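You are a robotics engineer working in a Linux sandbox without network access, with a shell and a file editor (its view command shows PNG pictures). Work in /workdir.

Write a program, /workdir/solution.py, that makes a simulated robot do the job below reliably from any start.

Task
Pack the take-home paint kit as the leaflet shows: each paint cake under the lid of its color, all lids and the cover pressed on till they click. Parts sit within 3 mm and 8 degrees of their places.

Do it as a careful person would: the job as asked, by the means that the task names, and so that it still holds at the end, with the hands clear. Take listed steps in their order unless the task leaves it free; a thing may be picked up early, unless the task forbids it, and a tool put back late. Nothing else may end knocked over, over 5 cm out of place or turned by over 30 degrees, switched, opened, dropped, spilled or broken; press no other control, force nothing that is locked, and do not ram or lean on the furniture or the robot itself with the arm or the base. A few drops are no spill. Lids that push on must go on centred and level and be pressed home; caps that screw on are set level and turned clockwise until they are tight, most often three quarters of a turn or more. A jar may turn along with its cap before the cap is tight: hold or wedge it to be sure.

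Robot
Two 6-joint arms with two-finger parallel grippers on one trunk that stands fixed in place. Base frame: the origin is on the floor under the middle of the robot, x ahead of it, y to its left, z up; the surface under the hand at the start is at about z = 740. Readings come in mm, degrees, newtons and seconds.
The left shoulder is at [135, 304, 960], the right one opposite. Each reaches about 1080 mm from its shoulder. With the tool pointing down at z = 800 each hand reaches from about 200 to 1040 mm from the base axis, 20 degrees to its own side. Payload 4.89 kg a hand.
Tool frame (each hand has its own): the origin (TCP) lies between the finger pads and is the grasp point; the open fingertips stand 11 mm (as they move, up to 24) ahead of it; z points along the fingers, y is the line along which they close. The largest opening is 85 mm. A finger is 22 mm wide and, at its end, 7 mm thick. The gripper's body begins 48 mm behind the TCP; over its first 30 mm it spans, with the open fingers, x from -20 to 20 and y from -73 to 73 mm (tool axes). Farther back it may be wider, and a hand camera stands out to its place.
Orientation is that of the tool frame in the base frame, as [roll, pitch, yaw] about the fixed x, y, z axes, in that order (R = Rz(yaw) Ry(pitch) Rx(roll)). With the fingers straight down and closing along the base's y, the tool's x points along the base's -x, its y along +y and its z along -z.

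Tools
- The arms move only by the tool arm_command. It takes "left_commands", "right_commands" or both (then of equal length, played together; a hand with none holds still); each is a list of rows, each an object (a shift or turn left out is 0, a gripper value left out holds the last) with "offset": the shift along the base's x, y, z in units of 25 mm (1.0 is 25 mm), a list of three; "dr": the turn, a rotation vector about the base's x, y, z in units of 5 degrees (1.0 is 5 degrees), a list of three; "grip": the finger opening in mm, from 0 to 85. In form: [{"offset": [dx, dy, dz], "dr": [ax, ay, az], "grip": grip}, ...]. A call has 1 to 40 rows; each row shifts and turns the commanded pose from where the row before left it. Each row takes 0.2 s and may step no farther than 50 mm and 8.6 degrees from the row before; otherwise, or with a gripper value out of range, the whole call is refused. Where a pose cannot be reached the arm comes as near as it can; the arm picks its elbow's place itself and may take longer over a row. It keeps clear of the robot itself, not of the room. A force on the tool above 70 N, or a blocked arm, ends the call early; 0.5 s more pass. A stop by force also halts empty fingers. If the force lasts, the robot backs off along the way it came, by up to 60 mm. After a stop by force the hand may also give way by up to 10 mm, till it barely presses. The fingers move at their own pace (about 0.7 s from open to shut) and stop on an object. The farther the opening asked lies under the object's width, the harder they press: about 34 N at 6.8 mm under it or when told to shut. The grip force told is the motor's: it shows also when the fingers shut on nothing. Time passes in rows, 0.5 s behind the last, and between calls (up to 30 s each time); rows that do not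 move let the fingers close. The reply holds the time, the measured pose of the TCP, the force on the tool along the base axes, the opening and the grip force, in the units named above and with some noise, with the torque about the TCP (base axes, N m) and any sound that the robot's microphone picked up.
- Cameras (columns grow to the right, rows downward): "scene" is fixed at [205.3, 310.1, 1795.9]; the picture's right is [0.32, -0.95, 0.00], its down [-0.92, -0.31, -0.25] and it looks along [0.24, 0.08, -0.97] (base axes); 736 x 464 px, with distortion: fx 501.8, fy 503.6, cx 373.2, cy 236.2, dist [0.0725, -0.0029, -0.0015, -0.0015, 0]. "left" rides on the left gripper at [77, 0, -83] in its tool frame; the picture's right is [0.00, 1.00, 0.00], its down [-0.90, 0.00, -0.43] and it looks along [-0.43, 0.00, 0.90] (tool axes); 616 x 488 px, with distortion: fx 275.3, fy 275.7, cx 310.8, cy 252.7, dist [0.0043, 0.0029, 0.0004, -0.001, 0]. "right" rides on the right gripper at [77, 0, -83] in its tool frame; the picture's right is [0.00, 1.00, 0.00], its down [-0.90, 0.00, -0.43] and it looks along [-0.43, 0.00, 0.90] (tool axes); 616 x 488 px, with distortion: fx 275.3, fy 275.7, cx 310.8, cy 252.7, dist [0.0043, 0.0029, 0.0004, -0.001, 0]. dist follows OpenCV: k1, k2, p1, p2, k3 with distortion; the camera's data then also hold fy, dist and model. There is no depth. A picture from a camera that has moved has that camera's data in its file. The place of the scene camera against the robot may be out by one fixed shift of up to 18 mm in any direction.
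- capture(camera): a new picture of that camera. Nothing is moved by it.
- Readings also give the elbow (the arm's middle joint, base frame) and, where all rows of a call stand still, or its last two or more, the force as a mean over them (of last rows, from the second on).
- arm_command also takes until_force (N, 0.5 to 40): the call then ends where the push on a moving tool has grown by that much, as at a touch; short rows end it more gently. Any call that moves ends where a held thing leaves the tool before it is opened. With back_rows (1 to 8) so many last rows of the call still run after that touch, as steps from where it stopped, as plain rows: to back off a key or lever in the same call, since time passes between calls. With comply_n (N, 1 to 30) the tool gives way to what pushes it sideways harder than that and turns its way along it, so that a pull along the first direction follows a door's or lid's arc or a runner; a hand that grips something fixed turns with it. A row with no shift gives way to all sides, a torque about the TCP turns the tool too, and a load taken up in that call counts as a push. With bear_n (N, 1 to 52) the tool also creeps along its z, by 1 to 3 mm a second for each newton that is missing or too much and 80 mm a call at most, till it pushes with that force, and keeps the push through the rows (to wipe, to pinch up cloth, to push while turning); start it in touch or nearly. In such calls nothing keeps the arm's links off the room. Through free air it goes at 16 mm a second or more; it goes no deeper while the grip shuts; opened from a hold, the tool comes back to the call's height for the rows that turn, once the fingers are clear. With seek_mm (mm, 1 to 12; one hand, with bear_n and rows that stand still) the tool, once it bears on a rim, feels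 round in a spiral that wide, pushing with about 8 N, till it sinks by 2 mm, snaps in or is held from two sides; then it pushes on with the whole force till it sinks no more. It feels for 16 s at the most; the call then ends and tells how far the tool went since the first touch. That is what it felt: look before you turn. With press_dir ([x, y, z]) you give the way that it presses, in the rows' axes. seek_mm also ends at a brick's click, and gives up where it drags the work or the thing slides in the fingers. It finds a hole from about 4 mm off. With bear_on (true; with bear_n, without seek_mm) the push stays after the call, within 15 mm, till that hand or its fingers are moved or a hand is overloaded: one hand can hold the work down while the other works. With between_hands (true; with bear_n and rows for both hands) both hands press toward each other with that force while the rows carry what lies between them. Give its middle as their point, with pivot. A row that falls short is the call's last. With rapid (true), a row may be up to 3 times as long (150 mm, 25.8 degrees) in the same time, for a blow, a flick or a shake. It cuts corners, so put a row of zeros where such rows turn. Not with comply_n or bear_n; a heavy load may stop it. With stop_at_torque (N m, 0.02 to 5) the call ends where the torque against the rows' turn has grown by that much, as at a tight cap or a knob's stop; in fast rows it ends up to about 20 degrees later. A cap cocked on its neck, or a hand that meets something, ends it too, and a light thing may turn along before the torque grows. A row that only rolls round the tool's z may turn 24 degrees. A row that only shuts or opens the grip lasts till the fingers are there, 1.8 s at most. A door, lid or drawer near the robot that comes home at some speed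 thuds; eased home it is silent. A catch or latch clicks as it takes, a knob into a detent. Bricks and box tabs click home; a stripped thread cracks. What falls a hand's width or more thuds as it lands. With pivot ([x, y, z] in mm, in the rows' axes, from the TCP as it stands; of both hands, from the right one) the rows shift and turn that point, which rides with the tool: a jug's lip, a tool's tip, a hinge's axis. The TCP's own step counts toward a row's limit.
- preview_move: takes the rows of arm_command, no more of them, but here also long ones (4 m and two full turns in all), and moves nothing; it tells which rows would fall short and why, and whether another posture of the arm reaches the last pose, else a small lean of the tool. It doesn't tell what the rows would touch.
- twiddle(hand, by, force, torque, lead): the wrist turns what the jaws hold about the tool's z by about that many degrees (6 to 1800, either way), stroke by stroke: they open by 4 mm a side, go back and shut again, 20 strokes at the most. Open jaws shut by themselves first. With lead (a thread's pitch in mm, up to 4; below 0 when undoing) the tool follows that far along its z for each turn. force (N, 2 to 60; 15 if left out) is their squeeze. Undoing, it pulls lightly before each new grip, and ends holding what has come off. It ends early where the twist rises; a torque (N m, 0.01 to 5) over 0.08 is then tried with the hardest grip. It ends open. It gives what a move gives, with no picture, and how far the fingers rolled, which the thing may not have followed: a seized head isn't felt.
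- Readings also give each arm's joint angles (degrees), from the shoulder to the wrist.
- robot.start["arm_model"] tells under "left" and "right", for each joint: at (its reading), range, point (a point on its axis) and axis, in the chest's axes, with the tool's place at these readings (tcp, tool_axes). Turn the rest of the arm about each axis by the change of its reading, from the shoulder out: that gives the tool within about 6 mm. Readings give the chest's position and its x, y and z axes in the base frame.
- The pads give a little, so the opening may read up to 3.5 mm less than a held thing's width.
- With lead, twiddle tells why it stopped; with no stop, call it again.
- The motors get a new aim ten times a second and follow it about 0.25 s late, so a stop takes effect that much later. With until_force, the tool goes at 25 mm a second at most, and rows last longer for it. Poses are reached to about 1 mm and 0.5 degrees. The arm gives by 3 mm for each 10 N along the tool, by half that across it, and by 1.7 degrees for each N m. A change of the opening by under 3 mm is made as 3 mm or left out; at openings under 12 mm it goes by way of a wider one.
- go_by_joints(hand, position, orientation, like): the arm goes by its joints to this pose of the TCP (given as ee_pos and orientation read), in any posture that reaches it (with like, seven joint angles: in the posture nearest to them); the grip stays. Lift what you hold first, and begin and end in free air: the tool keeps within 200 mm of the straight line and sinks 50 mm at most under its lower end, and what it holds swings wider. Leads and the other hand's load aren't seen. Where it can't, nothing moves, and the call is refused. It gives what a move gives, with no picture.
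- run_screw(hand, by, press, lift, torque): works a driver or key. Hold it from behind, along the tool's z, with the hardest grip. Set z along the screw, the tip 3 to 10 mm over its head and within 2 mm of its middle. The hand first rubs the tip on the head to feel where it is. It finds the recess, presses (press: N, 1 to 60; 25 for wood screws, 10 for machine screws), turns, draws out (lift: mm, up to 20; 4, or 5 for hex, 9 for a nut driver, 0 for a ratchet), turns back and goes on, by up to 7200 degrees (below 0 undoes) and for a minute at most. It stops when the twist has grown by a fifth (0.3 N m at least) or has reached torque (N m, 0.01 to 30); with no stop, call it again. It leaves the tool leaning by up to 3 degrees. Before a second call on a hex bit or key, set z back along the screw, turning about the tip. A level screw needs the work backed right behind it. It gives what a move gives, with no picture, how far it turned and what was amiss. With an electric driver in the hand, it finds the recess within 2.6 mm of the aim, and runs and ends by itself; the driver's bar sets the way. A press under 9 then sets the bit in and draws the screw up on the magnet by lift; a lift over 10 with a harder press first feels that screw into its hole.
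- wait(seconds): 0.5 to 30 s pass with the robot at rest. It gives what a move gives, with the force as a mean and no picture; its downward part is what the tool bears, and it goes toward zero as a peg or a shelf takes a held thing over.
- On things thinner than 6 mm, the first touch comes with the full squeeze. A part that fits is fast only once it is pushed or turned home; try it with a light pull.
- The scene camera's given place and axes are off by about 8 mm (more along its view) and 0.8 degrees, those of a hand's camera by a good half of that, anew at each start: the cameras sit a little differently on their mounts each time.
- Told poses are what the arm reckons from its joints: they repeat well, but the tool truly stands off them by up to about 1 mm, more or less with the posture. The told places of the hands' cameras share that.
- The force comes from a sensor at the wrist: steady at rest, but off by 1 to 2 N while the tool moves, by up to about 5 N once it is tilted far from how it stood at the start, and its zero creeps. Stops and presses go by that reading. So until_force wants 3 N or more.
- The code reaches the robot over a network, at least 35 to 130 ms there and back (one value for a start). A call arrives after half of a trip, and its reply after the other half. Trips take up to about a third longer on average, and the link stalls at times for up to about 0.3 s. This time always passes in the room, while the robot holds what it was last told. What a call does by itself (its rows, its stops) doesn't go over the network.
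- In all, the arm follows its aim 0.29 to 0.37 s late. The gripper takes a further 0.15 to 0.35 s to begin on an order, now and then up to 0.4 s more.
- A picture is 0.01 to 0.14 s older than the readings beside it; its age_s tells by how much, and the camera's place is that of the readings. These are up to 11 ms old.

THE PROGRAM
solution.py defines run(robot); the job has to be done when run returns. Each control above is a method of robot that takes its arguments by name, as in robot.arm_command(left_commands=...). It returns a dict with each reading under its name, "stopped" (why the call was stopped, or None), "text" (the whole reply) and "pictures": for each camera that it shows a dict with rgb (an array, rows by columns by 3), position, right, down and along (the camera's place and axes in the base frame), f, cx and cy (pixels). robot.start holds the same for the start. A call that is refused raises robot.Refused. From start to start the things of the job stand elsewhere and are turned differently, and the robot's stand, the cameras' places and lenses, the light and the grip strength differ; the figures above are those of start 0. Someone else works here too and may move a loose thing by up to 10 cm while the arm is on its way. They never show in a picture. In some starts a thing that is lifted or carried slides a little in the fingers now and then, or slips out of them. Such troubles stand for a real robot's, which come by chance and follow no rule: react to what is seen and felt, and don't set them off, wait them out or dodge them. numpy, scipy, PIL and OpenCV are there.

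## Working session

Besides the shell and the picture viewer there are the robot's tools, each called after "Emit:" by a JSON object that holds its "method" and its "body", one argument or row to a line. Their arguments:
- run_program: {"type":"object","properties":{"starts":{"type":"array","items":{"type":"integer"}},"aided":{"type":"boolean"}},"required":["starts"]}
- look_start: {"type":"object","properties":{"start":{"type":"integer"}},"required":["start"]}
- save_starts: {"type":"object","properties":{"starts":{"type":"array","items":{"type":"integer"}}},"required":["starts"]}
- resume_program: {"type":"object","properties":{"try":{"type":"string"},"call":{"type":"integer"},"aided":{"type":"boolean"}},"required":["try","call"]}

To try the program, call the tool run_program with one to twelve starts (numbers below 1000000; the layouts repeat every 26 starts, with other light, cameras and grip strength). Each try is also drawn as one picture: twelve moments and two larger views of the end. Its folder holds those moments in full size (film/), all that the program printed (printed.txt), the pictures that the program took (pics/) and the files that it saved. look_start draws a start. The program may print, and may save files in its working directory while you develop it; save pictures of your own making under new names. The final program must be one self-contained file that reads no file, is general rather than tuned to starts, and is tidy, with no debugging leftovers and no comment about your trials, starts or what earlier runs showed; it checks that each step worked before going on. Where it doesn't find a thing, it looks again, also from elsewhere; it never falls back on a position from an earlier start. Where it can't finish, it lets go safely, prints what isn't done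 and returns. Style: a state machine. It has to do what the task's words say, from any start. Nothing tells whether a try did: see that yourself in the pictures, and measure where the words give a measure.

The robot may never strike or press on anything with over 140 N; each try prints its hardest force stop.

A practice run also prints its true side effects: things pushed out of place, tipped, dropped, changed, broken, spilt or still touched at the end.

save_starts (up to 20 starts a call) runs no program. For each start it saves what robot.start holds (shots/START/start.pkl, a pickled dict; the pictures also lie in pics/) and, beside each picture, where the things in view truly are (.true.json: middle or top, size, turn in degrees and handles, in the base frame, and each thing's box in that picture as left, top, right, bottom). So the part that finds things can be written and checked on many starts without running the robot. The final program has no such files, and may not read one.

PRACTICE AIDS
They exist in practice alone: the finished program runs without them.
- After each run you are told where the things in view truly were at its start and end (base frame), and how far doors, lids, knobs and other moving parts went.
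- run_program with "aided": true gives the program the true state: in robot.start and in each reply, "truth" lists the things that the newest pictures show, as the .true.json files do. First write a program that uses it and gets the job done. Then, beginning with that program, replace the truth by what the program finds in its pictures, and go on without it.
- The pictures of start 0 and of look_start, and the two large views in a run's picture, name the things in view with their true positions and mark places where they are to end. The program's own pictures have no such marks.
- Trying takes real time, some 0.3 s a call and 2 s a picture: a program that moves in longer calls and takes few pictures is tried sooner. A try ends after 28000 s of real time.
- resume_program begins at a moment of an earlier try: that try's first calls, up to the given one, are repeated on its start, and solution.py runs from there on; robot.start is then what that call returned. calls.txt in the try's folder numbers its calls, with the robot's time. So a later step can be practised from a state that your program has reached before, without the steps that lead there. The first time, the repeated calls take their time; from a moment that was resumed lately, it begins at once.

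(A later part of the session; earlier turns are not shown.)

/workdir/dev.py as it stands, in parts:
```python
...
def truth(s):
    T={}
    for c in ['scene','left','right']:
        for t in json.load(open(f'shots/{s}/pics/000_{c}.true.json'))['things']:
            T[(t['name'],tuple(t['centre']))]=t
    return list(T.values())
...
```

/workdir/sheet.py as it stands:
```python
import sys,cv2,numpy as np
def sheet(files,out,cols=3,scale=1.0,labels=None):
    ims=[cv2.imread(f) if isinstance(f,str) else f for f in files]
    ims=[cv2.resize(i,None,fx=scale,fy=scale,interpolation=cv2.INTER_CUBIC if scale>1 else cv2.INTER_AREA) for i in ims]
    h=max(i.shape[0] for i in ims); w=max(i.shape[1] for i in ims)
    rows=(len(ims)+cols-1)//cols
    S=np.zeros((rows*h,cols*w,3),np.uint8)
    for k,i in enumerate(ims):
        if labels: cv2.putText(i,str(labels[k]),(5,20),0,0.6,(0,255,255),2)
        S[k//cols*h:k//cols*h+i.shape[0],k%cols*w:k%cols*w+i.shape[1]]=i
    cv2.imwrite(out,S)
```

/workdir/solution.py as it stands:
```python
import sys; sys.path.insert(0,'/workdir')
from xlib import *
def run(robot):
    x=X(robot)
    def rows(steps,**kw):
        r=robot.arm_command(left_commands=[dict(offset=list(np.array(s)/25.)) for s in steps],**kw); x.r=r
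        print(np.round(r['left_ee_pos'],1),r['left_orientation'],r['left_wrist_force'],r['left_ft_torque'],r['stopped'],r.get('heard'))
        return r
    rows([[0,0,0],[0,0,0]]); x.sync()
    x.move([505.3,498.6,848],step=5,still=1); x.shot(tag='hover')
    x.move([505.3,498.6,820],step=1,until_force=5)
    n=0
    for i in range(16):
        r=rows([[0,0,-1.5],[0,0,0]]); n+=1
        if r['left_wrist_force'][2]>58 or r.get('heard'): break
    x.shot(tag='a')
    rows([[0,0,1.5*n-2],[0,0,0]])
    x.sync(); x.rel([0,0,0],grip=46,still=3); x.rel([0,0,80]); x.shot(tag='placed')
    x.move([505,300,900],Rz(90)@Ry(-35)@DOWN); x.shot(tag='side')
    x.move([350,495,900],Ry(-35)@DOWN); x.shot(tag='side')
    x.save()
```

View /workdir/v/a.png

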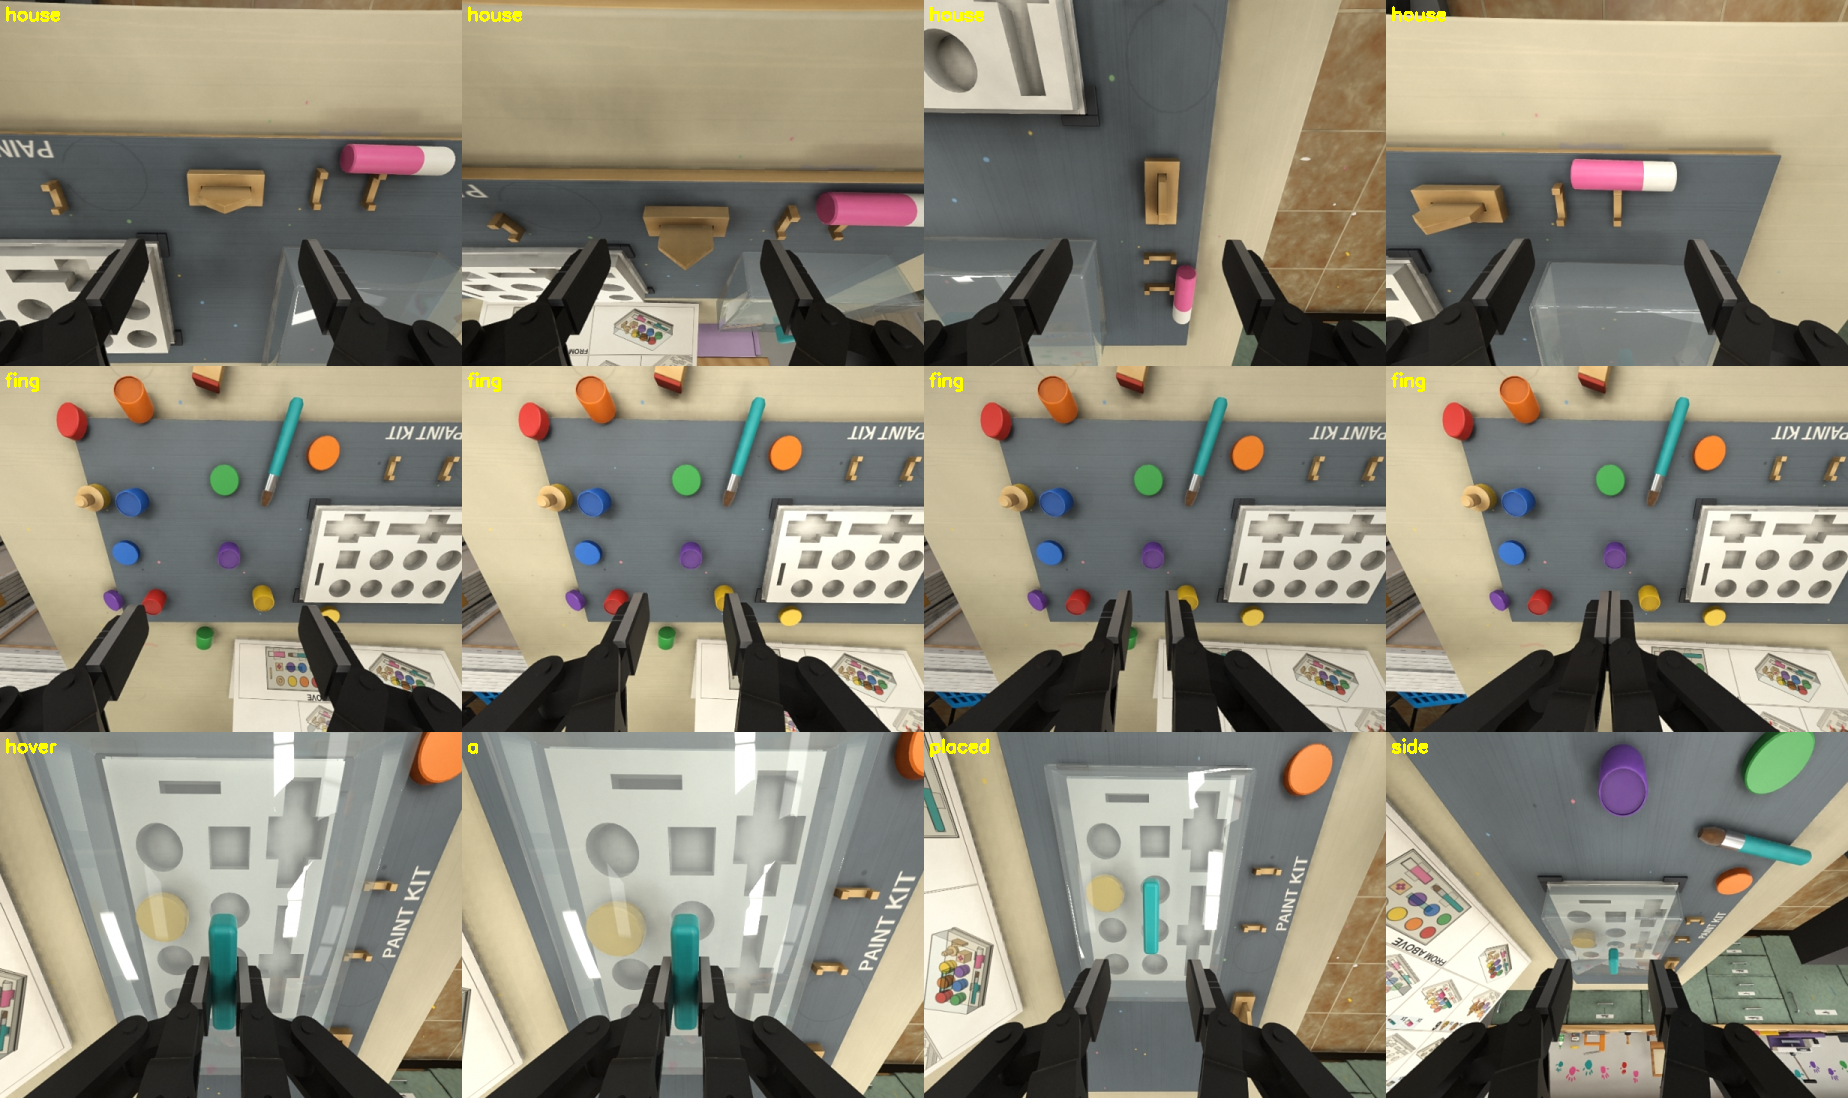

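```bash
mkdir -p /workdir/src && cd /workdir && cat > src/a_base.py <<'E'
"""Pack the take-home paint kit as its leaflet shows.

The program finds the tray, calibrates the hand cameras on it and surveys the
loose parts.  A state machine then takes the parts in the leaflet's order
through FIND, PLAN, AIM, GRASP, CARRY, INSERT and VERIFY.  A part that lies
awkwardly is first stood on a free spot of the board.

Lengths are in mm, angles in degrees, forces in N; poses are 4 x 4 matrices.
"""
from dataclasses import dataclass, field
from functools import cached_property, lru_cache
from itertools import product

import cv2
import numpy as np
from scipy.optimize import least_squares
from scipy.spatial.transform import Rotation


class Setback(Exception):
    """A step did not work out; the state machine decides how to go on."""


# ---------------------------------------------------------------- geometry

X, Y, Z = np.eye(3)


def pose(at=(0, 0, 0), turn=(0, 0, 0)):
    """Poses from positions and rotation vectors; both may be stacked."""
    at, turn = np.broadcast_arrays(np.asarray(at, float), np.asarray(turn, float))
    out = np.tile(np.eye(4), at.shape[:-1] + (1, 1))
    rotation = Rotation.from_rotvec(np.radians(turn).reshape(-1, 3))
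    out[..., :3, :3] = rotation.as_matrix().reshape(at.shape + (3,))
    out[..., :3, 3] = at
    return out


def frame(x, y, z, at):
    """Poses from their axes and origins."""
    top = np.stack(np.broadcast_arrays(x, y, z, at), -1)
    return np.concatenate([top, np.broadcast_to([0, 0, 0, 1.0], top.shape[:-2] + (1, 4))], -2)


def turned(axis, angles):
    return pose(turn=np.multiply.outer(angles, axis))


def origin(poses):
    return poses[..., :3, 3]


def place(poses, points):
    """Points (n, 3) as seen from outside each of the poses."""
    return points @ np.swapaxes(poses[..., :3, :3], -1, -2) + poses[..., None, :3, 3]


def shifted(poses, by):
    return pose(by) @ poses


def nudged(poses, by):
    """Shift (by[:3]) and turn (by[3:]) poses about their own origins, in base axes."""
    by = np.asarray(by, float)
    return pose(origin(poses) + by[..., :3], by[..., 3:]) @ shifted(poses, -origin(poses))


def gap(start, end):
    """The nudge that takes start to end."""
    turn = end[..., :3, :3] @ np.swapaxes(start[..., :3, :3], -1, -2)
    vector = Rotation.from_matrix(turn.reshape(-1, 3, 3)).as_rotvec().reshape(turn.shape[:-1])
    return np.concatenate([origin(end) - origin(start), np.degrees(vector)], -1)


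def length(vectors):
    return np.linalg.norm(vectors, axis=-1)


def unit(vectors):
    return vectors / np.maximum(length(vectors), 1e-9)[..., None]


def angle(a, b):
    return np.degrees(np.arccos(np.clip(np.sum(unit(a) * unit(b), -1), -1, 1)))


def compass(degrees):
    """Level unit vectors with these headings."""
    a = np.radians(degrees)
    return np.stack([np.cos(a), np.sin(a), np.zeros_like(a)], -1)


def heading(vectors):
    return np.degrees(np.arctan2(vectors[..., 1], vectors[..., 0]))


def rings(*profile, sides=24):
    """Points of a turned shape from its (radius, z) profile."""
    circle = compass(np.arange(sides) * 360 / sides)
    return np.concatenate([r * circle + z * Z for r, z in profile])


def box(xs, ys, zs, spacing=np.inf):
    """Corners of a box, or points on its faces at most spacing apart."""
    axes = [np.linspace(a, b, max(2, 1 + int(np.ceil(abs(b - a) / spacing)))) for a, b in (xs, ys, zs)]
    points = np.array(list(product(*axes)))
    return points[((points == points.min(0)) | (points == points.max(0))).any(1)]


def fill(image, points, value, margin=0):
    """Paint the convex hull of 2-D points, grown by margin pixels."""
    hull = cv2.convexHull(np.round(np.clip(points, -9000, 9000) * 8).astype(np.int32))
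    cv2.fillConvexPoly(image, hull, value, shift=3)
    if margin:
        cv2.polylines(image, [hull], True, value, int(2 * margin), shift=3)

E
cat > src/b_kit.py <<'E'

# ------------------------------------------------------- the kit's fixed parts
# The tray frame has its origin in the middle of the tray's top face, x toward
# the leaflet and y to the left.

TABLE_Z = 740.0
TABLE, BOARD, FLOOR = -30.0, -18.0, -13.0
TRAY_HALF = (73.9, 111.7)
BOARD_X, BOARD_Y = (-173, 132), (-418, 418)
WELL_RADIUS = 16.4
WELLS = {"red": (46.8, 85.6), "orange": (46.8, 36.8), "yellow": (46.8, -12.0),
         "dauber": (46.8, -60.8), "green": (-3.0, 85.6), "blue": (-3.0, 36.8),
         "purple": (-3.0, -12.0)}
SLOTS = {"stamp": (-3.0, -60.8, 14.4, 14.4), "house": (21.9, -97.6, 19.4, 3.4),
         "brush": (-49.8, 42.8, 8.0, 60.4), "stick": (-49.8, -67.8, 10.95, 35.5)}
RECESSES = [SLOTS[name][:2] + (20.35, 13.85) for name in ("stick", "brush")]
HOLDER = (-135.0, 180.0)
RESTS = [(-123, -28), (-123, 42), (-135, 255), (-135, 300)]


def in_cut_out(points):
    """Which points of the tray's top face lie in one of its openings."""
    flat = points[..., None, :2]
    oblongs = np.array(list(SLOTS.values()) + RECESSES)
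    return ((length(flat - np.array(list(WELLS.values()))) < WELL_RADIUS).any(-1)
            | (abs(flat - oblongs[:, :2]) < oblongs[:, 2:]).all(-1).any(-1))


def tray_edges():
    """Points on the edges of the tray's top face, with normals that point off the white."""
    points, normals = [], []
    for x, y in WELLS.values():
        ring = compass(np.arange(0, 360, 15.0))
        points += list(WELL_RADIUS * ring + (x, y, 0))
        normals += list(-ring)
    oblongs = [((0, 0) + TRAY_HALF, 1)] + [(o, -1) for o in list(SLOTS.values()) + RECESSES]
    for ((x, y, a, b), outward), side in product(oblongs, (-1, 1)):
        for out, reach, along, half in ((X, a, Y, b), (Y, b, X, a)):
            for t in np.linspace(2.5 - half, half - 2.5, max(2, int(half / 3))):
                points.append(side * reach * out + t * along + (x, y, 0))
                normals.append(side * outward * out)
    points, normals = np.array(points), np.array(normals)
    tangents = np.cross(Z, normals)
    clear = ~(in_cut_out(points - normals + 2 * tangents) | in_cut_out(points - normals - 2 * tangents))
    return points[clear], normals[clear]


EDGE_POINTS, EDGE_NORMALS = tray_edges()


def fixtures():
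    """Convex pieces, in the tray frame, of all that stands still on the table."""
    a, b = TRAY_HALF
    pieces = [box(BOARD_X, BOARD_Y, (TABLE, BOARD)),
              box((-a - 11, a + 11), (-b - 11, b + 11), (BOARD, -11)),
              box((-13.5, 13.5), (-29.5, 29.5), (BOARD, -8)) + (HOLDER + (0,))]
    pieces += [box((-15, 15), (-4, 4), (BOARD, -5)) + (x, y, 0) for x, y in RESTS]
    x, _, half, _ = RECESSES[0]
    pieces += [box((-a, x - half), (-b, b), (BOARD, 0)), box((x + half, a), (-b, b), (BOARD, 0))]
    ends = [-b] + [y + s * h for _, y, _, h in RECESSES for s in (-1, 1)] + [b]
    pieces += [box((-a, a), ends[i:i + 2], (BOARD, 0)) for i in (0, 2, 4)]
    leaflet = [box((178 + 0.5 * h, 480), (-290, 250), (TABLE, TABLE + h + 15)) for h in range(0, 300, 15)]
    return pieces + leaflet


FIXTURES = fixtures()

E
cat > src/c_arm.py <<'E'

# ------------------------------------------------------------ arms and hands

PAN_AXIS = np.array([60.0, 420.0, 960.0])  # of the left arm; the right one mirrors it
UPPER_ARM, FOREARM, WRIST_SIDE, WRIST_OUT, HAND = 425.0, 392.0, 134.0, 100.0, 242.0
JOINT_LOW = np.array([-160, -85, 12, -55, 20, -168])
JOINT_HIGH = np.array([160, 105, 156, 262, 160, 168])
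MIRROR = np.diag([1.0, -1, 1, 1])
DOWN = np.diag([-1.0, 1, -1, 1])
CAMERA = np.array([77.0, 0, -83])  # in the tool frame
PARK = shifted(DOWN, (370, 560, 1100))
TRUNK = box((-200, 170), (-560, 560), (0, 810))
WIDE = 85.0
STIFFNESS = 2.6  # N for each mm that the hand is sent past a contact


def slanted(out, tilt):
    return out * np.sin(tilt)[..., None] + Z * np.cos(tilt)[..., None]


def forward(joints):
    """Tool poses of the left arm."""
    pan, shoulder, elbow, pitch, side, roll = np.radians(np.moveaxis(joints, -1, 0))
    out = compass(-np.degrees(pan))
    across = np.cross(Z, out)
    wrist = slanted(out, shoulder + elbow - pitch + np.pi / 2)
    z = np.cross(across, wrist) * np.sin(side)[..., None] - across * np.cos(side)[..., None]
    x = np.cross(z, wrist) * np.sin(roll)[..., None] - wrist * np.cos(roll)[..., None]
    at = (PAN_AXIS + UPPER_ARM * slanted(out, shoulder) + FOREARM * slanted(out, shoulder + elbow)
          - WRIST_SIDE * across + WRIST_OUT * wrist + HAND * z)
    return frame(x, np.cross(z, x), z, at)


def inverse(tools):
    """Joint angles of the left arm (NaN out of reach) and the axis of its first wrist joint."""
    x, z = tools[..., :3, 0], tools[..., :3, 2]
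    hub = origin(tools) - HAND * z - PAN_AXIS
    with np.errstate(invalid="ignore"):
        pan = heading(hub) + np.degrees(np.arcsin(WRIST_SIDE / length(hub[..., :2])))
        out = compass(pan)
        across = np.cross(Z, out)
        lean = np.arctan2(-z[..., 2], np.sum(z * out, -1))
        wrist = slanted(out, lean)
        knuckle = hub - WRIST_OUT * wrist
        far, high = np.sum(knuckle * out, -1), knuckle[..., 2]
        elbow = np.arccos((far**2 + high**2 - UPPER_ARM**2 - FOREARM**2) / (2 * UPPER_ARM * FOREARM))
        side = np.arccos(-np.sum(z * across, -1))
    shoulder = np.arctan2(far, high) - np.arctan2(FOREARM * np.sin(elbow), UPPER_ARM + FOREARM * np.cos(elbow))
    roll = np.arctan2(np.sum(x * np.cross(z, wrist), -1), -np.sum(x * wrist, -1))
    joints = np.stack([-np.radians(pan), shoulder, elbow, shoulder + elbow + np.pi / 2 - lean, side, roll], -1)
    ends = [PAN_AXIS + knuckle + s * across for s in (0, 0.5 * WRIST_SIDE, 1.2 * WRIST_SIDE)]
    return np.degrees(joints), np.stack(ends, -2)


def tip_depth(opening):
    """How far the fingertips stand ahead of the TCP."""
    return np.sqrt(57.15**2 - (opening / 2 - 5.4) ** 2) - 32.85


def finger_boxes(opening):
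    """Extents of the pads and links in the tool frame, fingertips first."""
    tip, inner = tip_depth(opening), opening / 2
    finger = [((-11, 11), (inner, inner + 7), (tip - 7, tip)),
              ((-11, 11), (inner, inner + 12.5), (tip - 38, tip - 7)),
              ((-15, 15), (inner, inner + 22), (tip - 55, tip - 38)),
              ((-20, 20), (0, max(inner + 33, 62)), (-78, min(tip - 55, -48)))]
    return [(xs, (s * ys[0], s * ys[1]), zs) for xs, ys, zs in finger for s in (-1, 1)]


@lru_cache(None)
def pad_points(opening):
    boxes = finger_boxes(opening)
    return np.concatenate([box(*b, 7.5) for b in boxes[:2]] + [box(*b, 16) for b in boxes[2:4]])


@lru_cache(None)
def hand_points(opening):
    pieces = finger_boxes(opening)[4:] + [((30, 100), (-19, 19), (-118, -81)), ((-59, -30), (-19, 19), (-122, -81))]
    wrist = rings(*[(42, z) for z in (-80, -110, -140)], *[(52, z) for z in (-170, -210, -250, -300)], sides=12)
    return np.concatenate([box(*b, 22) for b in pieces] + [wrist])


class Terrain:
    """Height maps of convex obstacles, for testing whether the hand stays above them."""

    CORNER, SHAPE = np.array([-100, -1000]), (2300, 1500)

    def __init__(self, pieces):
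        self.pieces = sorted(pieces, key=lambda piece: piece[:, 2].max())
        self.maps = {}

    def height(self, points, margin=0):
        """The highest top within margin of each point."""
        if margin not in self.maps:
            self.maps[margin] = np.full(self.SHAPE, 10 * TABLE_Z, np.int16)
            for piece in self.pieces:
                fill(self.maps[margin], piece[:, :2] - self.CORNER, int(10 * piece[:, 2].max()), margin)
        cell = np.clip(np.nan_to_num(points[..., :2]) - self.CORNER + 0.5, 0, np.array(self.SHAPE[::-1]) - 1).astype(int)
        return self.maps[margin][cell[..., 1], cell[..., 0]] / 10

    def headroom(self, points, margin):
        """The least height above the terrain in each set of points."""
        return (points[..., 2] - self.height(points, margin)).min(-1)


def line(start, end, step=40.0):
    """Poses along the straight way from start (left out) to end."""
    way = gap(start, end)
    count = max(1, int(np.ceil(max(length(way[:3]) / step, length(way[3:]) / 8))))
    return nudged(start, np.multiply.outer(np.arange(1, count + 1) / count, way))


class Arm:
    """One arm with its gripper and camera."""

    def __init__(self, robot, side, readings):
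        self.robot, self.side, self.readings = robot, side, readings
        self.mirror = np.eye(4) if side == "left" else MIRROR
        self.base = place(self.mirror, PAN_AXIS[None])[0]
        self.park = self.mirrored(PARK)
        self.grip = WIDE
        self.lens = Lens()

    def mirrored(self, tools):
        return self.mirror @ tools @ self.mirror

    def read(self, name):
        return np.asarray(self.readings[f"{self.side}_{name}"], float)

    @property
    def tool(self):
        turn = Rotation.from_euler("xyz", self.read("orientation"), degrees=True)
        return pose(self.read("ee_pos"), np.degrees(turn.as_rotvec()))

    @property
    def opening(self):
        return float(self.read("opening"))

    def joints(self, tools):
        return inverse(self.mirrored(tools))[0]

    def reaches(self, tools, slack=0):
        joints = self.joints(tools)
        return ((joints > JOINT_LOW - slack) & (joints < JOINT_HIGH + slack)).all(-1)

    def clears(self, tools, terrain, opening):
        """Whether the hand behind the pads, the camera and the wrist keep off the terrain."""
        knuckle = place(self.mirror, inverse(self.mirrored(tools))[1])
        return ((terrain.headroom(place(tools, hand_points(opening)), 10) > 6)
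                & (terrain.headroom(knuckle, 50) > 65))

    def roams(self, tools, terrain, load=None):
        """Whether the whole hand and its load are in free air."""
        points = pad_points(self.grip) if load is None else np.concatenate([pad_points(self.grip), load])
        return self.clears(tools, terrain, self.grip) & (terrain.headroom(place(tools, points), 10) > 5)

    def send(self, rows, **options):
        """Run one call of rows given as nudges."""
        commands = [{"offset": (row[:3] / 25).tolist(), "dr": (row[3:] / 5).tolist(), "grip": float(self.grip)}
                    for row in rows]
        reply = self.robot.arm_command(**{f"{self.side}_commands": commands}, **options)
        self.readings.update(reply)
        return reply

    def follow(self, path, **options):
        """Follow poses from where the tool stands; returns the last reply."""
        path = np.concatenate([[self.tool], path])
        rows = gap(path[:-1], path[1:])
        for first in range(0, len(rows), 40):
            reply = self.send(rows[first:first + 40], **options)
            if reply["stopped"]:
                break
        return reply

    def go(self, target, step=40.0, **options):
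        return self.follow(line(self.tool, target, step), **options)

    def settle(self, target, within=0.5):
        """Take out what is left of the way to a target close by."""
        for _ in range(3):
            rest = gap(self.tool, target)
            if length(rest[:3]) < within and length(rest[3:]) < 0.6 * within:
                break
            self.go(target)

    def set_grip(self, opening):
        self.grip = float(np.clip(opening, 0, WIDE))
        self.send(np.zeros((1, 6)))

    def routes(self, target):
        """Paths to the target, lowest and straightest first."""
        start = self.tool
        for rise, straight in product((0, 30, 70, 130, 210), (True, False)):
            level = min(origin(start)[2], origin(target)[2]) + rise
            ends = []
            for end in (start, target):
                out = (origin(end) - self.base) * (1, 1, 0)
                up = max(0, level - origin(end)[2])
                ends.append(shifted(end, up * (Z - 0.5 * unit(out) * (length(out) > 700))))
            first, last = self.joints(np.array(ends))
            if np.isnan([first, last]).any():
                continue
            share = np.linspace(0, 1, 400)[:, None]
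            across = self.mirrored(forward(first + share * (last - first)))
            if straight:
                across[:, :3, 3] = origin(ends[0]) + share * (origin(ends[1]) - origin(ends[0]))
            steps = gap(across[:-1], across[1:])
            effort = np.cumsum(np.maximum(length(steps[:, :3]) / 42, length(steps[:, 3:]) / 7.5))
            marks = np.linspace(0, effort[-1], 2 + int(effort[-1]))[1:-1]
            path = [across[1 + np.searchsorted(effort, marks)], [ends[1]]]
            if length(gap(start, ends[0])) > 1:
                path.insert(0, np.concatenate([line(start, ends[0]), [ends[0]]]))
            if length(gap(ends[1], target)) > 1:
                path += [[ends[1]], line(ends[1], target)]
            yield np.concatenate(path)

    def travel(self, target, terrain, load=None):
        """Go to the target through free air."""
        for _ in range(3):
            for path in self.routes(target):
                poses = np.concatenate([[self.tool], path])
                probes = nudged(poses[:-1, None], gap(poses[:-1], poses[1:])[:, None] * [[0.25], [0.5], [0.75], [1]])
                probes = probes.reshape(-1, 4, 4)
                leaving = length(origin(probes - poses[0])[:, :2]) < 2
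                leaving &= origin(probes)[:, 2] > origin(poses[0])[2] + 1
                smooth = (abs(np.diff(self.joints(poses), axis=0)) < 30).all()
                if smooth and self.reaches(probes, 4).all() and (self.roams(probes, terrain, load) | leaving).all():
                    break
            else:
                raise Setback("no free way for the arm")
            stopped = self.follow(path)["stopped"]
            rest = gap(self.tool, target)
            if length(rest[:3]) < 4 and length(rest[3:]) < 2:
                return
            if stopped:
                raise Setback(f"the arm was stopped: {stopped}")
        raise Setback("the arm fell short")

    def look(self):
        picture = self.robot.capture(camera=self.side)["pictures"][self.side]
        return View(picture, self.lens, self.tool, self.opening)

    def vantage(self, point, distance, facing, terrain, slant=0):
        """A free tool pose whose camera has the point in the clear part of its picture.

        The camera faces as nearly as it can along the heading `facing`, and
        looks at the point about `slant` degrees more from the side than usual.
        """
        out = unit((point - self.base) * (1, 1, 0))
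        options = np.array(list(product((0, 12, 24, 36, 48), np.arange(-180, 180, 15), (1, 0.85, 1.2))))
        tilt, swing, scale = options.T
        tools = turned(np.cross(out, Z), tilt) @ turned(Z, facing + swing) @ turned(Y, -slant) @ DOWN
        aim = CAMERA + np.outer(distance * scale, unit(Z - 0.25 * X))
        tools = shifted(tools, point) @ pose(-aim)
        free = self.reaches(tools, -6) & self.roams(shifted(tools, -15 * Z), terrain)
        cost = np.where(free, tilt + abs(swing) / 2 + 60 * abs(scale - 1), np.inf)
        return tools[cost.argmin()] if free.any() else None

E
cat > src/d_view.py <<'E'

# ------------------------------------------------------------------ pictures

@dataclass
class Lens:
    """What is learnt about a camera: how it sits on its mount and its colour cast."""
    mount: np.ndarray = field(default_factory=lambda: np.zeros(6))
    gain: np.ndarray = field(default_factory=lambda: np.ones(3))
    calibrated: bool = False


class View:
    """A picture with the camera that took it."""

    def __init__(self, picture, lens, tool=None, opening=WIDE):
        self.rgb = np.asarray(picture["rgb"], np.uint8)
        self.lens, self.tool, self.opening = lens, tool, opening
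        self.told = frame(*(np.asarray(picture[k], float) for k in ("right", "down", "along", "position")))
        self.focal = np.array([picture["f"], picture.get("fy", picture["f"])])
        self.centre = np.array([picture["cx"], picture["cy"]])
        self.distortion = np.asarray(picture.get("dist", np.zeros(5)), float)
        self.camera = self.mounted(lens.mount)

    def mounted(self, mount):
        return self.told @ pose(mount[:3], mount[3:])

    def project(self, points, camera=None):
        camera = self.camera if camera is None else camera
        local = (points - origin(camera)) @ camera[:3, :3]
        x, y = np.moveaxis(np.clip(local[..., :2] / np.maximum(local[..., 2:], 1), -3, 3), -1, 0)
        k1, k2, p1, p2, k3 = self.distortion
        r2 = x * x + y * y
        radial = 1 + r2 * (k1 + r2 * (k2 + r2 * k3))
        bent = [x * radial + 2 * p1 * x * y + p2 * (r2 + 2 * x * x), y * radial + 2 * p2 * x * y + p1 * (r2 + 2 * y * y)]
        return np.stack(bent, -1) * self.focal + self.centre

    def meet(self, pixel, z):
        """Where the ray through a pixel meets the level z."""
        flat = cv2.undistortPoints(((pixel - self.centre) / self.focal).reshape(1, 1, 2), np.eye(3), self.distortion)
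        ray = self.camera[:3, :3] @ np.append(flat, 1)
        return origin(self.camera) + np.multiply.outer((z - origin(self.camera)[2]) / min(ray[2], -1e-3), ray)

    @cached_property
    def grey(self):
        return self.rgb.astype(np.float32).mean(2)

    def hidden(self, pieces=()):
        """A mask of the picture's border, the fingers and further convex pieces."""
        mask = np.ones(self.rgb.shape[:2], np.float32)
        mask[2:-2, 2:-2] = 0
        if self.tool is not None:
            for extent in finger_boxes(self.opening):
                fill(mask, self.project(place(self.tool, box(*extent))), 1, 2 if self.lens.calibrated else 22)
        for piece in pieces:
            fill(mask, self.project(piece), 1, 2)
        return mask


def sample(image, pixels, outside=0):
    """Interpolate a picture at an array of pixel positions."""
    flat = np.asarray(pixels, np.float32).reshape(-1, pixels.shape[-2], 2)
    values = cv2.remap(image, flat, None, cv2.INTER_LINEAR, borderValue=outside)
    return values.reshape(pixels.shape[:-1] + image.shape[2:])


def peaks(values, positions):
    """Place and height of the peak in each row, between the samples."""
    rows, best = np.arange(len(values)), np.clip(values.argmax(1), 1, len(positions) - 2)
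    before, top, after = (values[rows, best + k] for k in (-1, 0, 1))
    part = np.clip(0.5 * (before - after) / np.minimum(before - 2 * top + after, -1e-6), -1, 1)
    return positions[best] + part * (positions[1] - positions[0]), top


# ------------------------------------------------------------ finding the tray

def spot_tray(view, centre, span, cell, yaws):
    """The best match (score, pose) of the tray's pattern around a place on the table."""
    def grid(a, b):
        xs, ys = (np.arange(-round(half / cell), round(half / cell) + 1) * cell for half in (a, b))
        return np.stack(np.meshgrid(xs, ys, [0.0], indexing="ij"), -1)[:, :, 0]

    cells = grid(TRAY_HALF[0] + 15, TRAY_HALF[1] + 15)
    pattern = np.where((abs(cells[..., :2]) < TRAY_HALF).all(-1), 1 - 0.5 * in_cut_out(cells), 0.2)
    pattern = cv2.GaussianBlur(pattern.astype(np.float32), None, 0.8)
    area = grid(span, span)
    centre = np.append(centre[:2], TABLE_Z - TABLE)
    pixels = view.project(area + centre)
    hidden = sample(view.hidden(), pixels, 1) > 0.5
    flat = np.where(hidden, np.median(view.grey), sample(view.grey, pixels)).astype(np.float32)
    flat += 4 * (np.indices(flat.shape).sum(0) % 2)  # keeps blank areas from matching anything
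    best = (0, None)
    for yaw in yaws:
        spin = cv2.getRotationMatrix2D(((len(flat) - 1) / 2,) * 2, -yaw, 1)
        image = cv2.warpAffine(flat, spin, flat.shape, flags=cv2.INTER_NEAREST, borderMode=cv2.BORDER_REFLECT)
        _, score, _, (j, i) = cv2.minMaxLoc(cv2.matchTemplate(image, pattern, cv2.TM_CCOEFF_NORMED))
        if score > best[0]:
            best = (score, pose(centre, yaw * Z) @ pose(area[i, j] - cells[0, 0]))
    return best


def tray_marks(view, tray, reach, hidden):
    """Edges of the tray in a picture: points in its frame, their pixels and the edges' normals."""
    pixels = view.project(place(tray, EDGE_POINTS))
    along = unit(view.project(place(tray, EDGE_POINTS + 0.2 * np.cross(Z, EDGE_NORMALS))) - pixels)
    normals = np.stack([-along[:, 1], along[:, 0]], 1)
    steps = np.arange(-reach - 1, reach + 1.1, 0.5)
    probes = pixels[:, None] + steps[:, None] * normals[:, None]
    profile = sum(sample(view.grey, probes + k * along[:, None]) for k in (-1, 0, 1)) / 3
    white = np.percentile(profile[:, 0], 75)
    drop = (profile[:, :-4] - profile[:, 4:]) / (white + 1) * (profile[:, :-4] > 0.72 * white)
    offset, strength = peaks(np.minimum(drop, 0.15 + 0.2 * drop), steps[2:-2])
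    clear = sample(hidden, probes, 1).max(1) < 0.5
    good = clear & (strength > 0.06)
    return EDGE_POINTS[good], (pixels + offset[:, None] * normals)[good], normals[good]


def mark_errors(view, tray, marks, camera=None):
    points, pixels, normals = marks
    return np.sum((view.project(place(tray, points), camera) - pixels) * normals, 1)


def fit_tray(view, tray, doubt, reaches, cover=()):
    """Refine the tray's pose on one picture; returns it with the edges that agree."""
    hidden, nudge = view.hidden(cover), np.zeros(6)
    for reach in reaches:
        marks = tray_marks(view, nudged(tray, nudge), reach, hidden)
        nudge = least_squares(lambda v: np.append(mark_errors(view, nudged(tray, v), marks), v / doubt),
                              nudge, loss="cauchy", f_scale=reach / 5, ftol=1e-3).x
    tray = nudged(tray, nudge)
    agree = abs(mark_errors(view, tray, marks)) < 0.8
    return tray, tuple(m[agree] for m in marks)


def calibrate(views, tray, cover=()):
    """Find from several pictures of the tray both its pose and how the camera is mounted."""
    seen = []
    for view in views:
        _, rough = spot_tray(view, origin(tray), 165, 1.5, heading(tray[:3, 0]) + np.arange(-2, 2.1, 1))
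        if rough is not None:
            _, marks = fit_tray(view, rough, np.array([9, 9, 9, 1, 1, 3]), (5, 3, 2, 2), cover)
            if len(marks[0]) > 80:
                seen.append((view, marks))
    if len(seen) < 4:
        raise Setback("too few good pictures of the tray")

    def unpack(v):
        return pose(v[:3], v[3] * Z), v[4:]

    def errors(v):
        tray, mount = unpack(v)
        found = [mark_errors(view, tray, marks, view.mounted(mount)) / 3 for view, marks in seen]
        return np.concatenate(found + [mount / [40, 40, 40, 4, 4, 4], [(v[2] - TABLE_Z + TABLE) / 8]])

    start = np.concatenate([origin(tray), [heading(tray[:3, 0])], np.zeros(6)])
    result = least_squares(errors, start, loss="soft_l1", f_scale=0.15, x_scale="jac", ftol=1e-6)
    if np.median(abs(result.fun)) * 3 > 0.8:
        raise Setback("the pictures of the tray disagree")
    return unpack(result.x)

E
cat > build.py <<'E'
import sys,glob
parts=sorted(glob.glob('/workdir/src/*.py'))
src=''.join(open(p).read() for p in parts).rstrip('\n')+'\n'
open('/workdir/kit.py','w').write(src)
tail=''.join('\n'+open('/workdir/tails/'+t+'.py').read() for t in sys.argv[1:])
open('/workdir/solution.py','w').write(src+tail)
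E
mkdir -p tails; python build.py; cat > t5.py <<'E'
from kit import *
import dev,time
np.set_printoptions(suppress=True,linewidth=200,precision=2)
q=np.random.uniform([-60,-30,20,60,40,-170],[60,60,150,150,140,170],(1000,6))
print(np.nanmax(abs(inverse(forward(q))[0]-q)),len(EDGE_POINTS),len(pad_points(40)),len(hand_points(40)))
for s in range(26):
    d=dev.start(s)
    a=Arm(None,'right',d); e=a.joints(a.tool)-np.delete(d['right_joint angles'],2)
    h=[t for t in dev.truth(s) if 'house' in t['name']]
    tr=None
    if h:
        yaw=h[0]['yaw']+90; tr=origin(pose(h[0]['centre'],yaw*Z)@pose([135,-180,0]))[:2],yaw
    o=[]
    t=time.time()
    for c in('scene','left','right'):
        v=View(d['pictures'][c],Lens(),None if c=='scene' else Arm(None,c,d).tool)
        sc,T=spot_tray(v,np.array([650,150]),720,4,np.arange(0,360,6))
        o+=[round(sc,2),origin(T)[:2].round(),round(heading(T[:3,0]))]
    print(s,abs(e).max().round(1),tr,*o,round(time.time()-t,1),d['left_ee_pos'],d['right_ee_pos'])
E
python t5.py
```

```text
360.00000000000006 400 68 244
0 0.1 (array([505., 495.]), 0.0) 0.62 [ 56. 605.] 108 0.79 [514. 486.] 0 0.68 [494.  -6.] -90 0.5 [375.1, 464.3, 1007.9] [560.6, 0.5, 1013.0]
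1 0.1 (array([505., 495.]), 0.0) 0.61 [366.  14.] -90 0.92 [502. 494.] 0 0.75 [506. 486.] 0 0.5 [465.7, 565.0, 991.7] [382.2, 68.3, 1091.0]
2 0.1 (array([778.18,  63.26]), -45.0) 0.67 [776.  64.] -48 0.65 [780.  55.] -42 0.55 [ 445. -304.] -138 0.5 [666.7, 290.8, 1066.8] [521.8, -203.8, 1082.1]
3 0.0 (array([848.18,  64.26]), -45.0) 0.83 [845.  83.] -48 0.73 [841.  64.] -48 0.57 [ 778. -350.] 0 0.5 [545.9, 128.3, 1058.1] [509.3, -332.6, 992.3]
4 0.1 (array([855.,  95.]), 0.0) 0.88 [838. 106.] 0 0.67 [862. 102.] 0 0.48 [ 654. -362.] 180 0.5 [521.9, 204.7, 1060.0] [498.9, -255.4, 1075.7]
5 0.0 (array([778.18,  -6.74]), -45.0) 0.8 [791. -10.] -42 0.48 [743.  35.] -48 0.52 [ 898. -363.] 84 0.5 [542.6, 141.8, 1083.0] [575.5, -276.2, 1044.1]
6 0.1 (array([813.18,  99.26]), -45.0) 0.81 [816. 108.] -42 0.54 [805. 102.] -42 0.48 [ 565. -327.] -132 0.4 [609.2, 423.4, 1006.9] [550.4, -107.5, 992.2]
7 0.0 (array([813.18,  28.26]), -45.0) 0.84 [810.  20.] -48 0.42 [755. -20.] 48 0.67 [817.  31.] -48 0.4 [639.5, 215.3, 993.8] [710.5, -328.5, 1011.3]
8 0.1 (array([505., 545.]), 0.0) 0.89 [510. 558.] 0 0.9 [506. 546.] 0 0.63 [410.  50.] -90 0.4 [496.4, 559.0, 1005.7] [472.6, 41.2, 1001.4]
9 0.0 (array([848.18,  63.26]), -45.0) 0.81 [839.  55.] -42 0.46 [841.  69.] -42 0.56 [ 518. -308.] -138 0.5 [645.8, 345.3, 1045.5] [525.7, -194.6, 1004.0]
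10 0.1 (array([778.18,  -6.74]), -45.0) 0.8 [795.   1.] -48 0.48 [795.  30.] 48 0.52 [769. -18.] -48 0.5 [549.2, 111.3, 1046.0] [522.5, -408.6, 1041.0]
11 0.0 (array([778.18,  63.26]), -45.0) 0.83 [771.  76.] -48 0.41 [639. 635.] -138 0.53 [ 521. -370.] -138 0.5 [510.3, 311.9, 1027.8] [542.7, -137.4, 1003.9]
12 0.1 (array([505., 545.]), 0.0) 0.8 [526. 530.] 0 0.42 [268. 452.] -174 0.59 [494.  46.] -90 0.5 [170.4, 809.4, 1034.9] [554.4, 80.0, 991.6]
13 0.1 (array([813.18, -42.74]), -45.0) 0.86 [806. -65.] -48 0.45 [870.   0.] -132 0.7 [810. -43.] -42 0.6 [550.1, 107.1, 1012.3] [612.9, -428.2, 1025.6]
14 0.1 (array([884.18,  28.26]), -45.0) 0.83 [876.  31.] -48 0.47 [490. 239.] 174 0.49 [ 648. -422.] -138 0.5 [522.2, 203.8, 1025.0] [696.9, -221.6, 1007.1]
15 0.0 (array([505., 545.]), 0.0) 0.63 [414.  66.] 90 0.82 [502. 542.] 0 0.69 [410.  46.] -90 0.5 [393.9, 590.8, 1009.0] [473.1, 35.6, 1005.0]
16 0.1 (array([813.18, -42.74]), -45.0) 0.82 [795. -59.] -48 0.44 [ 870. -292.] -138 0.55 [ 452. -389.] -138 0.6 [640.9, 142.0, 1029.5] [536.8, -320.6, 1083.2]
17 0.1 (array([848.18,  63.26]), -45.0) 0.8 [847.  70.] -42 0.48 [913. 107.] -132 0.53 [861.  77.] -48 0.6 [504.7, 243.8, 1052.7] [690.7, -391.5, 1051.4]
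18 0.1 (array([813.18, -42.74]), -45.0) 0.86 [801. -35.] -42 0.48 [834.  -5.] 48 0.5 [ 926. -350.] 90 0.6 [553.3, 91.1, 1085.1] [600.7, -319.5, 1055.5]
19 0.1 (array([848.18, 134.26]), -45.0) 0.81 [839. 126.] -48 0.58 [846. 146.] -42 0.58 [ 573. -282.] -132 0.5 [681.9, 428.5, 1032.2] [542.5, -142.6, 1062.7]
20 0.1 (array([813.18,  99.26]), -45.0) 0.88 [806.  97.] -48 0.59 [811. 102.] -42 0.74 [808.  88.] -48 0.6 [646.3, 384.2, 1024.0] [661.9, -232.3, 1005.9]
21 0.0 (array([505., 545.]), 0.0) 0.64 [446.  50.] -90 0.9 [502. 538.] 0 0.63 [458.  42.] -90 0.5 [375.1, 526.8, 1085.3] [471.9, 46.2, 1100.1]
22 0.1 (array([813.18, 169.26]), -45.0) 0.85 [813. 181.] -42 0.41 [514. 552.] 66 0.54 [ 523. -553.] 48 0.5 [606.2, 391.6, 1022.6] [529.4, -183.4, 1084.1]
23 0.0 (array([778.18, 134.26]), -45.0) 0.75 [802. 115.] -42 0.48 [ 756. -138.] -30 0.57 [ 874. -226.] -90 0.5 [522.5, 305.7, 1100.8] [535.6, -164.9, 1062.4]
24 0.1 (array([505., 545.]), 0.0) 0.65 [374.  66.] 90 0.87 [502. 542.] 0 0.63 [414.  42.] -90 0.5 [400.2, 533.9, 1056.3] [471.1, 55.6, 995.3]
25 0.1 (array([813.18,  99.26]), -45.0) 0.83 [820.  94.] -42 0.62 [811. 107.] -42 0.54 [ 489. -281.] -138 0.6 [687.0, 366.9, 1027.0] [539.5, -152.2, 1097.6]
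```

```bash
cd /workdir && cat > src/g_job.py <<'E'

# ------------------------------------------------------------- the state machine

class Job:
    def __init__(self, robot):
        self.robot = robot
        readings = dict(robot.start)
        self.arms = [Arm(robot, side, readings) for side in ("left", "right")]
        self.arm = self.arms[0]
        self.tray = None

    def other(self, arm):
        return self.arms[arm is self.arms[0]]

    def terrain(self, arm, parked=False):
        """What the arm has to keep off; all that is not yet known counts as tall."""
        idle = self.other(arm)
        pieces = [TRUNK] + [rings((85, 0), (85, 1050), sides=12) + a.base * (1, 1, 0) for a in self.arms]
        hand = origin(idle.park if parked else idle.tool) * (1, 1, 0)
        column = rings((115, 0), (115, 1500), sides=12)
        pieces.append(np.concatenate([column + hand, column + idle.base * (1, 1, 0)]))
        if self.tray is None:
            return Terrain(pieces + [box((0, 1400), (-1000, 1300), (0, 1010))])
        pieces += [place(self.tray, piece) for piece in FIXTURES]
        return Terrain(pieces + [box((0, 1400), (-1000, 1300), (0, 825))])

    def park(self, arm):
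        if length(gap(arm.tool, arm.park)) > 10:
            arm.travel(arm.park, self.terrain(arm))

    def take_over(self, arm):
        """Make this the working arm, with the other one out of its way."""
        self.park(self.other(arm))
        self.arm = arm

    def view(self, point, distance, facing, slant=0):
        """A picture of a point from the working arm."""
        terrain = self.terrain(self.arm)
        tool = self.arm.vantage(point, distance, facing, terrain, slant)
        if tool is None:
            raise Setback("no place to look from")
        self.arm.travel(tool, terrain)
        return self.arm.look()

    def outward(self, point):
        return heading(point - self.arm.base)

    def overviews(self):
        """Ever more pictures of the table, from ever more places."""
        yield [View(picture, Lens()) for picture in self.robot.start["pictures"].values()]
        for arm in self.arms:
            self.park(arm)
        yield [View(self.robot.capture(camera="scene")["pictures"]["scene"], Lens())]
        for arm, (x, y) in product(self.arms, [(520, 500), (750, 100), (750, 500), (500, 100)]):
            self.take_over(arm)
            point = place(arm.mirror, np.array([[x, y, TABLE_Z]]))[0]
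            yield [self.view(point, 420, self.outward(point))]

    def find_tray(self):
        for views in self.overviews():
            matches = [spot_tray(view, np.array([650, 150]), 720, 4, np.arange(0, 360, 6)) for view in views]
            score, rough = max(matches, key=lambda match: match[0])
            if score < 0.7:
                continue
            self.take_over(min(self.arms, key=lambda arm: length(origin(rough) - arm.base)))
            view = self.view(origin(rough), 380, self.outward(origin(rough)))
            yaws = heading(rough[:3, 0]) + np.add.outer((0, 180), np.arange(-8, 9, 2)).ravel()
            score, tray = spot_tray(view, origin(rough), 220, 2, yaws)
            print("tray", round(score, 2), origin(tray).round(), heading(tray[:3, 0]))
            if score > 0.8:
                self.tray = tray
                return
        raise Setback("the tray is not to be seen")

    def calibration_views(self):
        centre = origin(self.tray)
        facing = self.outward(centre)
        side = compass(facing + 90)
        plan = [(-80, 250, 0, 0), (0, 190, -80, 0), (0, 220, -150, 0), (0, 160, 0, 0), (0, 220, 0, 25),
                (0, 190, 80, 0), (0, 220, 150, 0), (80, 250, 0, 0)]
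        return [self.view(centre + aside * side, distance, facing + swing, slant)
                for aside, distance, swing, slant in plan]

    def survey_views(self):
        along = heading(self.tray[:3, 1])
        stops = [(y, along) for y in (-330, -110, 110, 330)] + [(y, along + 180) for y in (330, 110, -110, -330)]
        return [self.view(place(self.tray, np.array([[-30, y, BOARD]]))[0], 310, facing) for y, facing in stops]
E
cat > tails/survey.py <<'E'
import pickle,time,os
def run(robot):
    t0=time.time(); rec=[]; cap=robot.capture
    class R:
        def __getattr__(s,k): return getattr(robot,k)
        def capture(s,camera):
            r=cap(camera=camera); a=job.arms[camera=='right']
            rec.append(dict(pic=r['pictures'][camera],cam=camera,tool=a.tool,opening=a.opening,truth=r.get('truth'),tag=tag))
            return r
    job=Job(R()); tag='find'
    try:
        job.find_tray(); tag='cal'
        V=job.calibration_views()
        job.tray,job.arm.lens.mount=calibrate(V,job.tray); job.arm.lens.calibrated=True
        print(job.arm.side,origin(job.tray).round(2),heading(job.tray[:3,0]).round(2),job.arm.lens.mount.round(2),job.arm.readings['t'])
        tag='survey'; job.survey_views()
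        tag='leaf'; job.view(place(job.tray,np.array([[260,-20,100.]]))[0],330,heading(job.tray[:3,0]),35)
    finally:
        pickle.dump(dict(rec=rec,tray=job.tray,mount=job.arm.lens.mount,side=job.arm.side),open('rec.pkl','wb'))
        print('time',job.arm.readings['t'],round(time.time()-t0),time.strftime('%X',time.gmtime(t0)))
E
python build.py survey
```

```text
(no output)
```

Emit:
{"method": "run_program", "body": {
  "starts": [0,14],
  "aided": true
}}

```text
start 0: the program ran to its end; ended at 58 s after 37 calls; force stops 0; side effects: none; picture: runs/010_start0/film.png
truly, at the start (base frame, mm): paint cake middle [583.0, 140.0, 766.0], turned -45.0 degrees; paint cake middle [315.0, 157.0, 760.0], turned 87.0 degrees; paint cake middle [574.0, 316.0, 766.0], turned -107.0 degrees; paint cake middle [674.0, 215.0, 756.0], turned 83.0 degrees; paint cake middle [423.0, 137.0, 766.0], turned -4.0 degrees; paint cake middle [498.0, 261.0, 766.0], turned -9.0 degrees; paint dauber middle [419.0, 86.0, 771.0], turned -19.0 degrees; flower stamp middle [285.0, 240.0, 754.0], turned 161.0 degrees; wooden house middle [370.0, 675.0, 772.0], turned -90.0 degrees; kit brush middle [369.0, 322.0, 759.0], turned -14.0 degrees; paste stick middle [343.0, 799.0, 762.0], turned 89.0 degrees; paint lid middle [335.0, 78.0, 753.0], turned -114.0 degrees; paint lid middle [364.0, 375.0, 757.0], turned 1.0 degrees; paint lid middle [619.0, 435.0, 757.0], turned -86.0 degrees; paint lid middle [396.0, 255.0, 757.0], turned -5.0 degrees; paint lid middle [500.0, 108.0, 757.0], turned -145.0 degrees
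truly, at the end (base frame, mm): paint cake middle [583.0, 140.0, 766.0], turned -45.0 degrees; paint cake middle [315.0, 157.0, 760.0], turned 87.0 degrees; paint cake middle [574.0, 316.0, 766.0], turned -107.0 degrees; paint cake middle [674.0, 215.0, 756.0], turned 83.0 degrees; paint cake middle [423.0, 137.0, 766.0], turned -4.0 degrees; paint cake middle [498.0, 261.0, 766.0], turned -9.0 degrees; paint dauber middle [419.0, 86.0, 771.0], turned -19.0 degrees; flower stamp middle [285.0, 240.0, 754.0], turned 161.0 degrees; kit brush middle [369.0, 322.0, 759.0], turned -14.0 degrees; paste stick middle [343.0, 799.0, 762.0], turned 89.0 degrees; paint lid middle [335.0, 78.0, 753.0], turned -114.0 degrees; paint lid middle [364.0, 375.0, 757.0], turned 1.0 degrees; paint lid middle [619.0, 435.0, 757.0], turned -86.0 degrees; paint lid middle [396.0, 255.0, 757.0], turned -5.0 degrees; paint lid middle [500.0, 108.0, 757.0], turned -145.0 degrees; paint lid middle [591.0, 65.0, 753.0], turned 81.0 degrees
tray 0.86 [512. 488. 770.] 0.0
left [506.41 495.4  769.06] 0.01 [ 4.15 -5.42  3.23  0.05  0.54 -0.47] 32.1
time 57.9 61 15:37:09

start 14: the program crashed; ended at 61 s after 30 calls; force stops 0; side effects: none; picture: runs/010_start14/film.png
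truly, at the start (base frame, mm): paint cake middle [507.0, -78.0, 759.0], turned 152.0 degrees; paint cake middle [771.0, -243.0, 766.0], turned -130.0 degrees; paint cake middle [725.0, -49.0, 766.0], turned -64.0 degrees; paint cake middle [709.0, -218.0, 766.0], turned 35.0 degrees; paint cake middle [717.0, 105.0, 766.0], turned -151.0 degrees; paint cake middle [617.0, -94.0, 766.0], turned 136.0 degrees; paint dauber middle [731.0, -290.0, 771.0], turned -109.0 degrees; flower stamp middle [614.0, -259.0, 768.0], turned 120.0 degrees; wooden house middle [916.0, 251.0, 772.0], turned -135.0 degrees; kit brush middle [808.0, 164.0, 759.0], turned 16.0 degrees; paste stick middle [1027.0, 358.0, 762.0], turned -84.0 degrees; paint lid middle [494.0, -186.0, 753.0], turned -3.0 degrees; paint lid middle [675.0, 12.0, 757.0], turned 61.0 degrees; paint lid middle [555.0, -38.0, 752.0], turned 19.0 degrees; paint lid middle [693.0, -344.0, 757.0], turned 104.0 degrees; paint lid middle [783.0, -123.0, 757.0], turned -49.0 degrees
truly, at the end (base frame, mm): paint cake middle [507.0, -78.0, 759.0], turned 152.0 degrees; paint cake middle [771.0, -243.0, 766.0], turned -130.0 degrees; paint cake middle [725.0, -49.0, 766.0], turned -64.0 degrees; paint cake middle [709.0, -218.0, 766.0], turned 35.0 degrees; paint cake middle [717.0, 105.0, 766.0], turned -151.0 degrees; paint cake middle [617.0, -94.0, 766.0], turned 136.0 degrees; paint dauber middle [731.0, -290.0, 771.0], turned -109.0 degrees; flower stamp middle [614.0, -259.0, 768.0], turned 120.0 degrees; wooden house middle [916.0, 251.0, 772.0], turned -135.0 degrees; kit brush middle [808.0, 164.0, 759.0], turned 16.0 degrees; paste stick middle [1027.0, 358.0, 762.0], turned -84.0 degrees; paint lid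 middle [494.0, -186.0, 753.0], turned -3.0 degrees; paint lid middle [675.0, 12.0, 757.0], turned 61.0 degrees; paint lid middle [555.0, -38.0, 752.0], turned 19.0 degrees; paint lid middle [693.0, -344.0, 757.0], turned 104.0 degrees; paint lid middle [783.0, -123.0, 757.0], turned -49.0 degrees
tray 0.78 [887.  31. 770.] -44.00000000000003
tray 0.77 [887.  31. 770.] -44.00000000000003
tray 0.78 [887.  31. 770.] -43.99999999999999
tray 0.78 [887.  30. 770.] -44.00000000000003
time 60.5 59 15:37:08
Traceback (most recent call last):
  File "solution.py", line 700, in run
    job.find_tray(); tag='cal'
    ~~~~~~~~~~~~~^^
  File "solution.py", line 673, in find_tray
    raise Setback("the tray is not to be seen")
<run_path>.Setback: the tray is not to be seen
```

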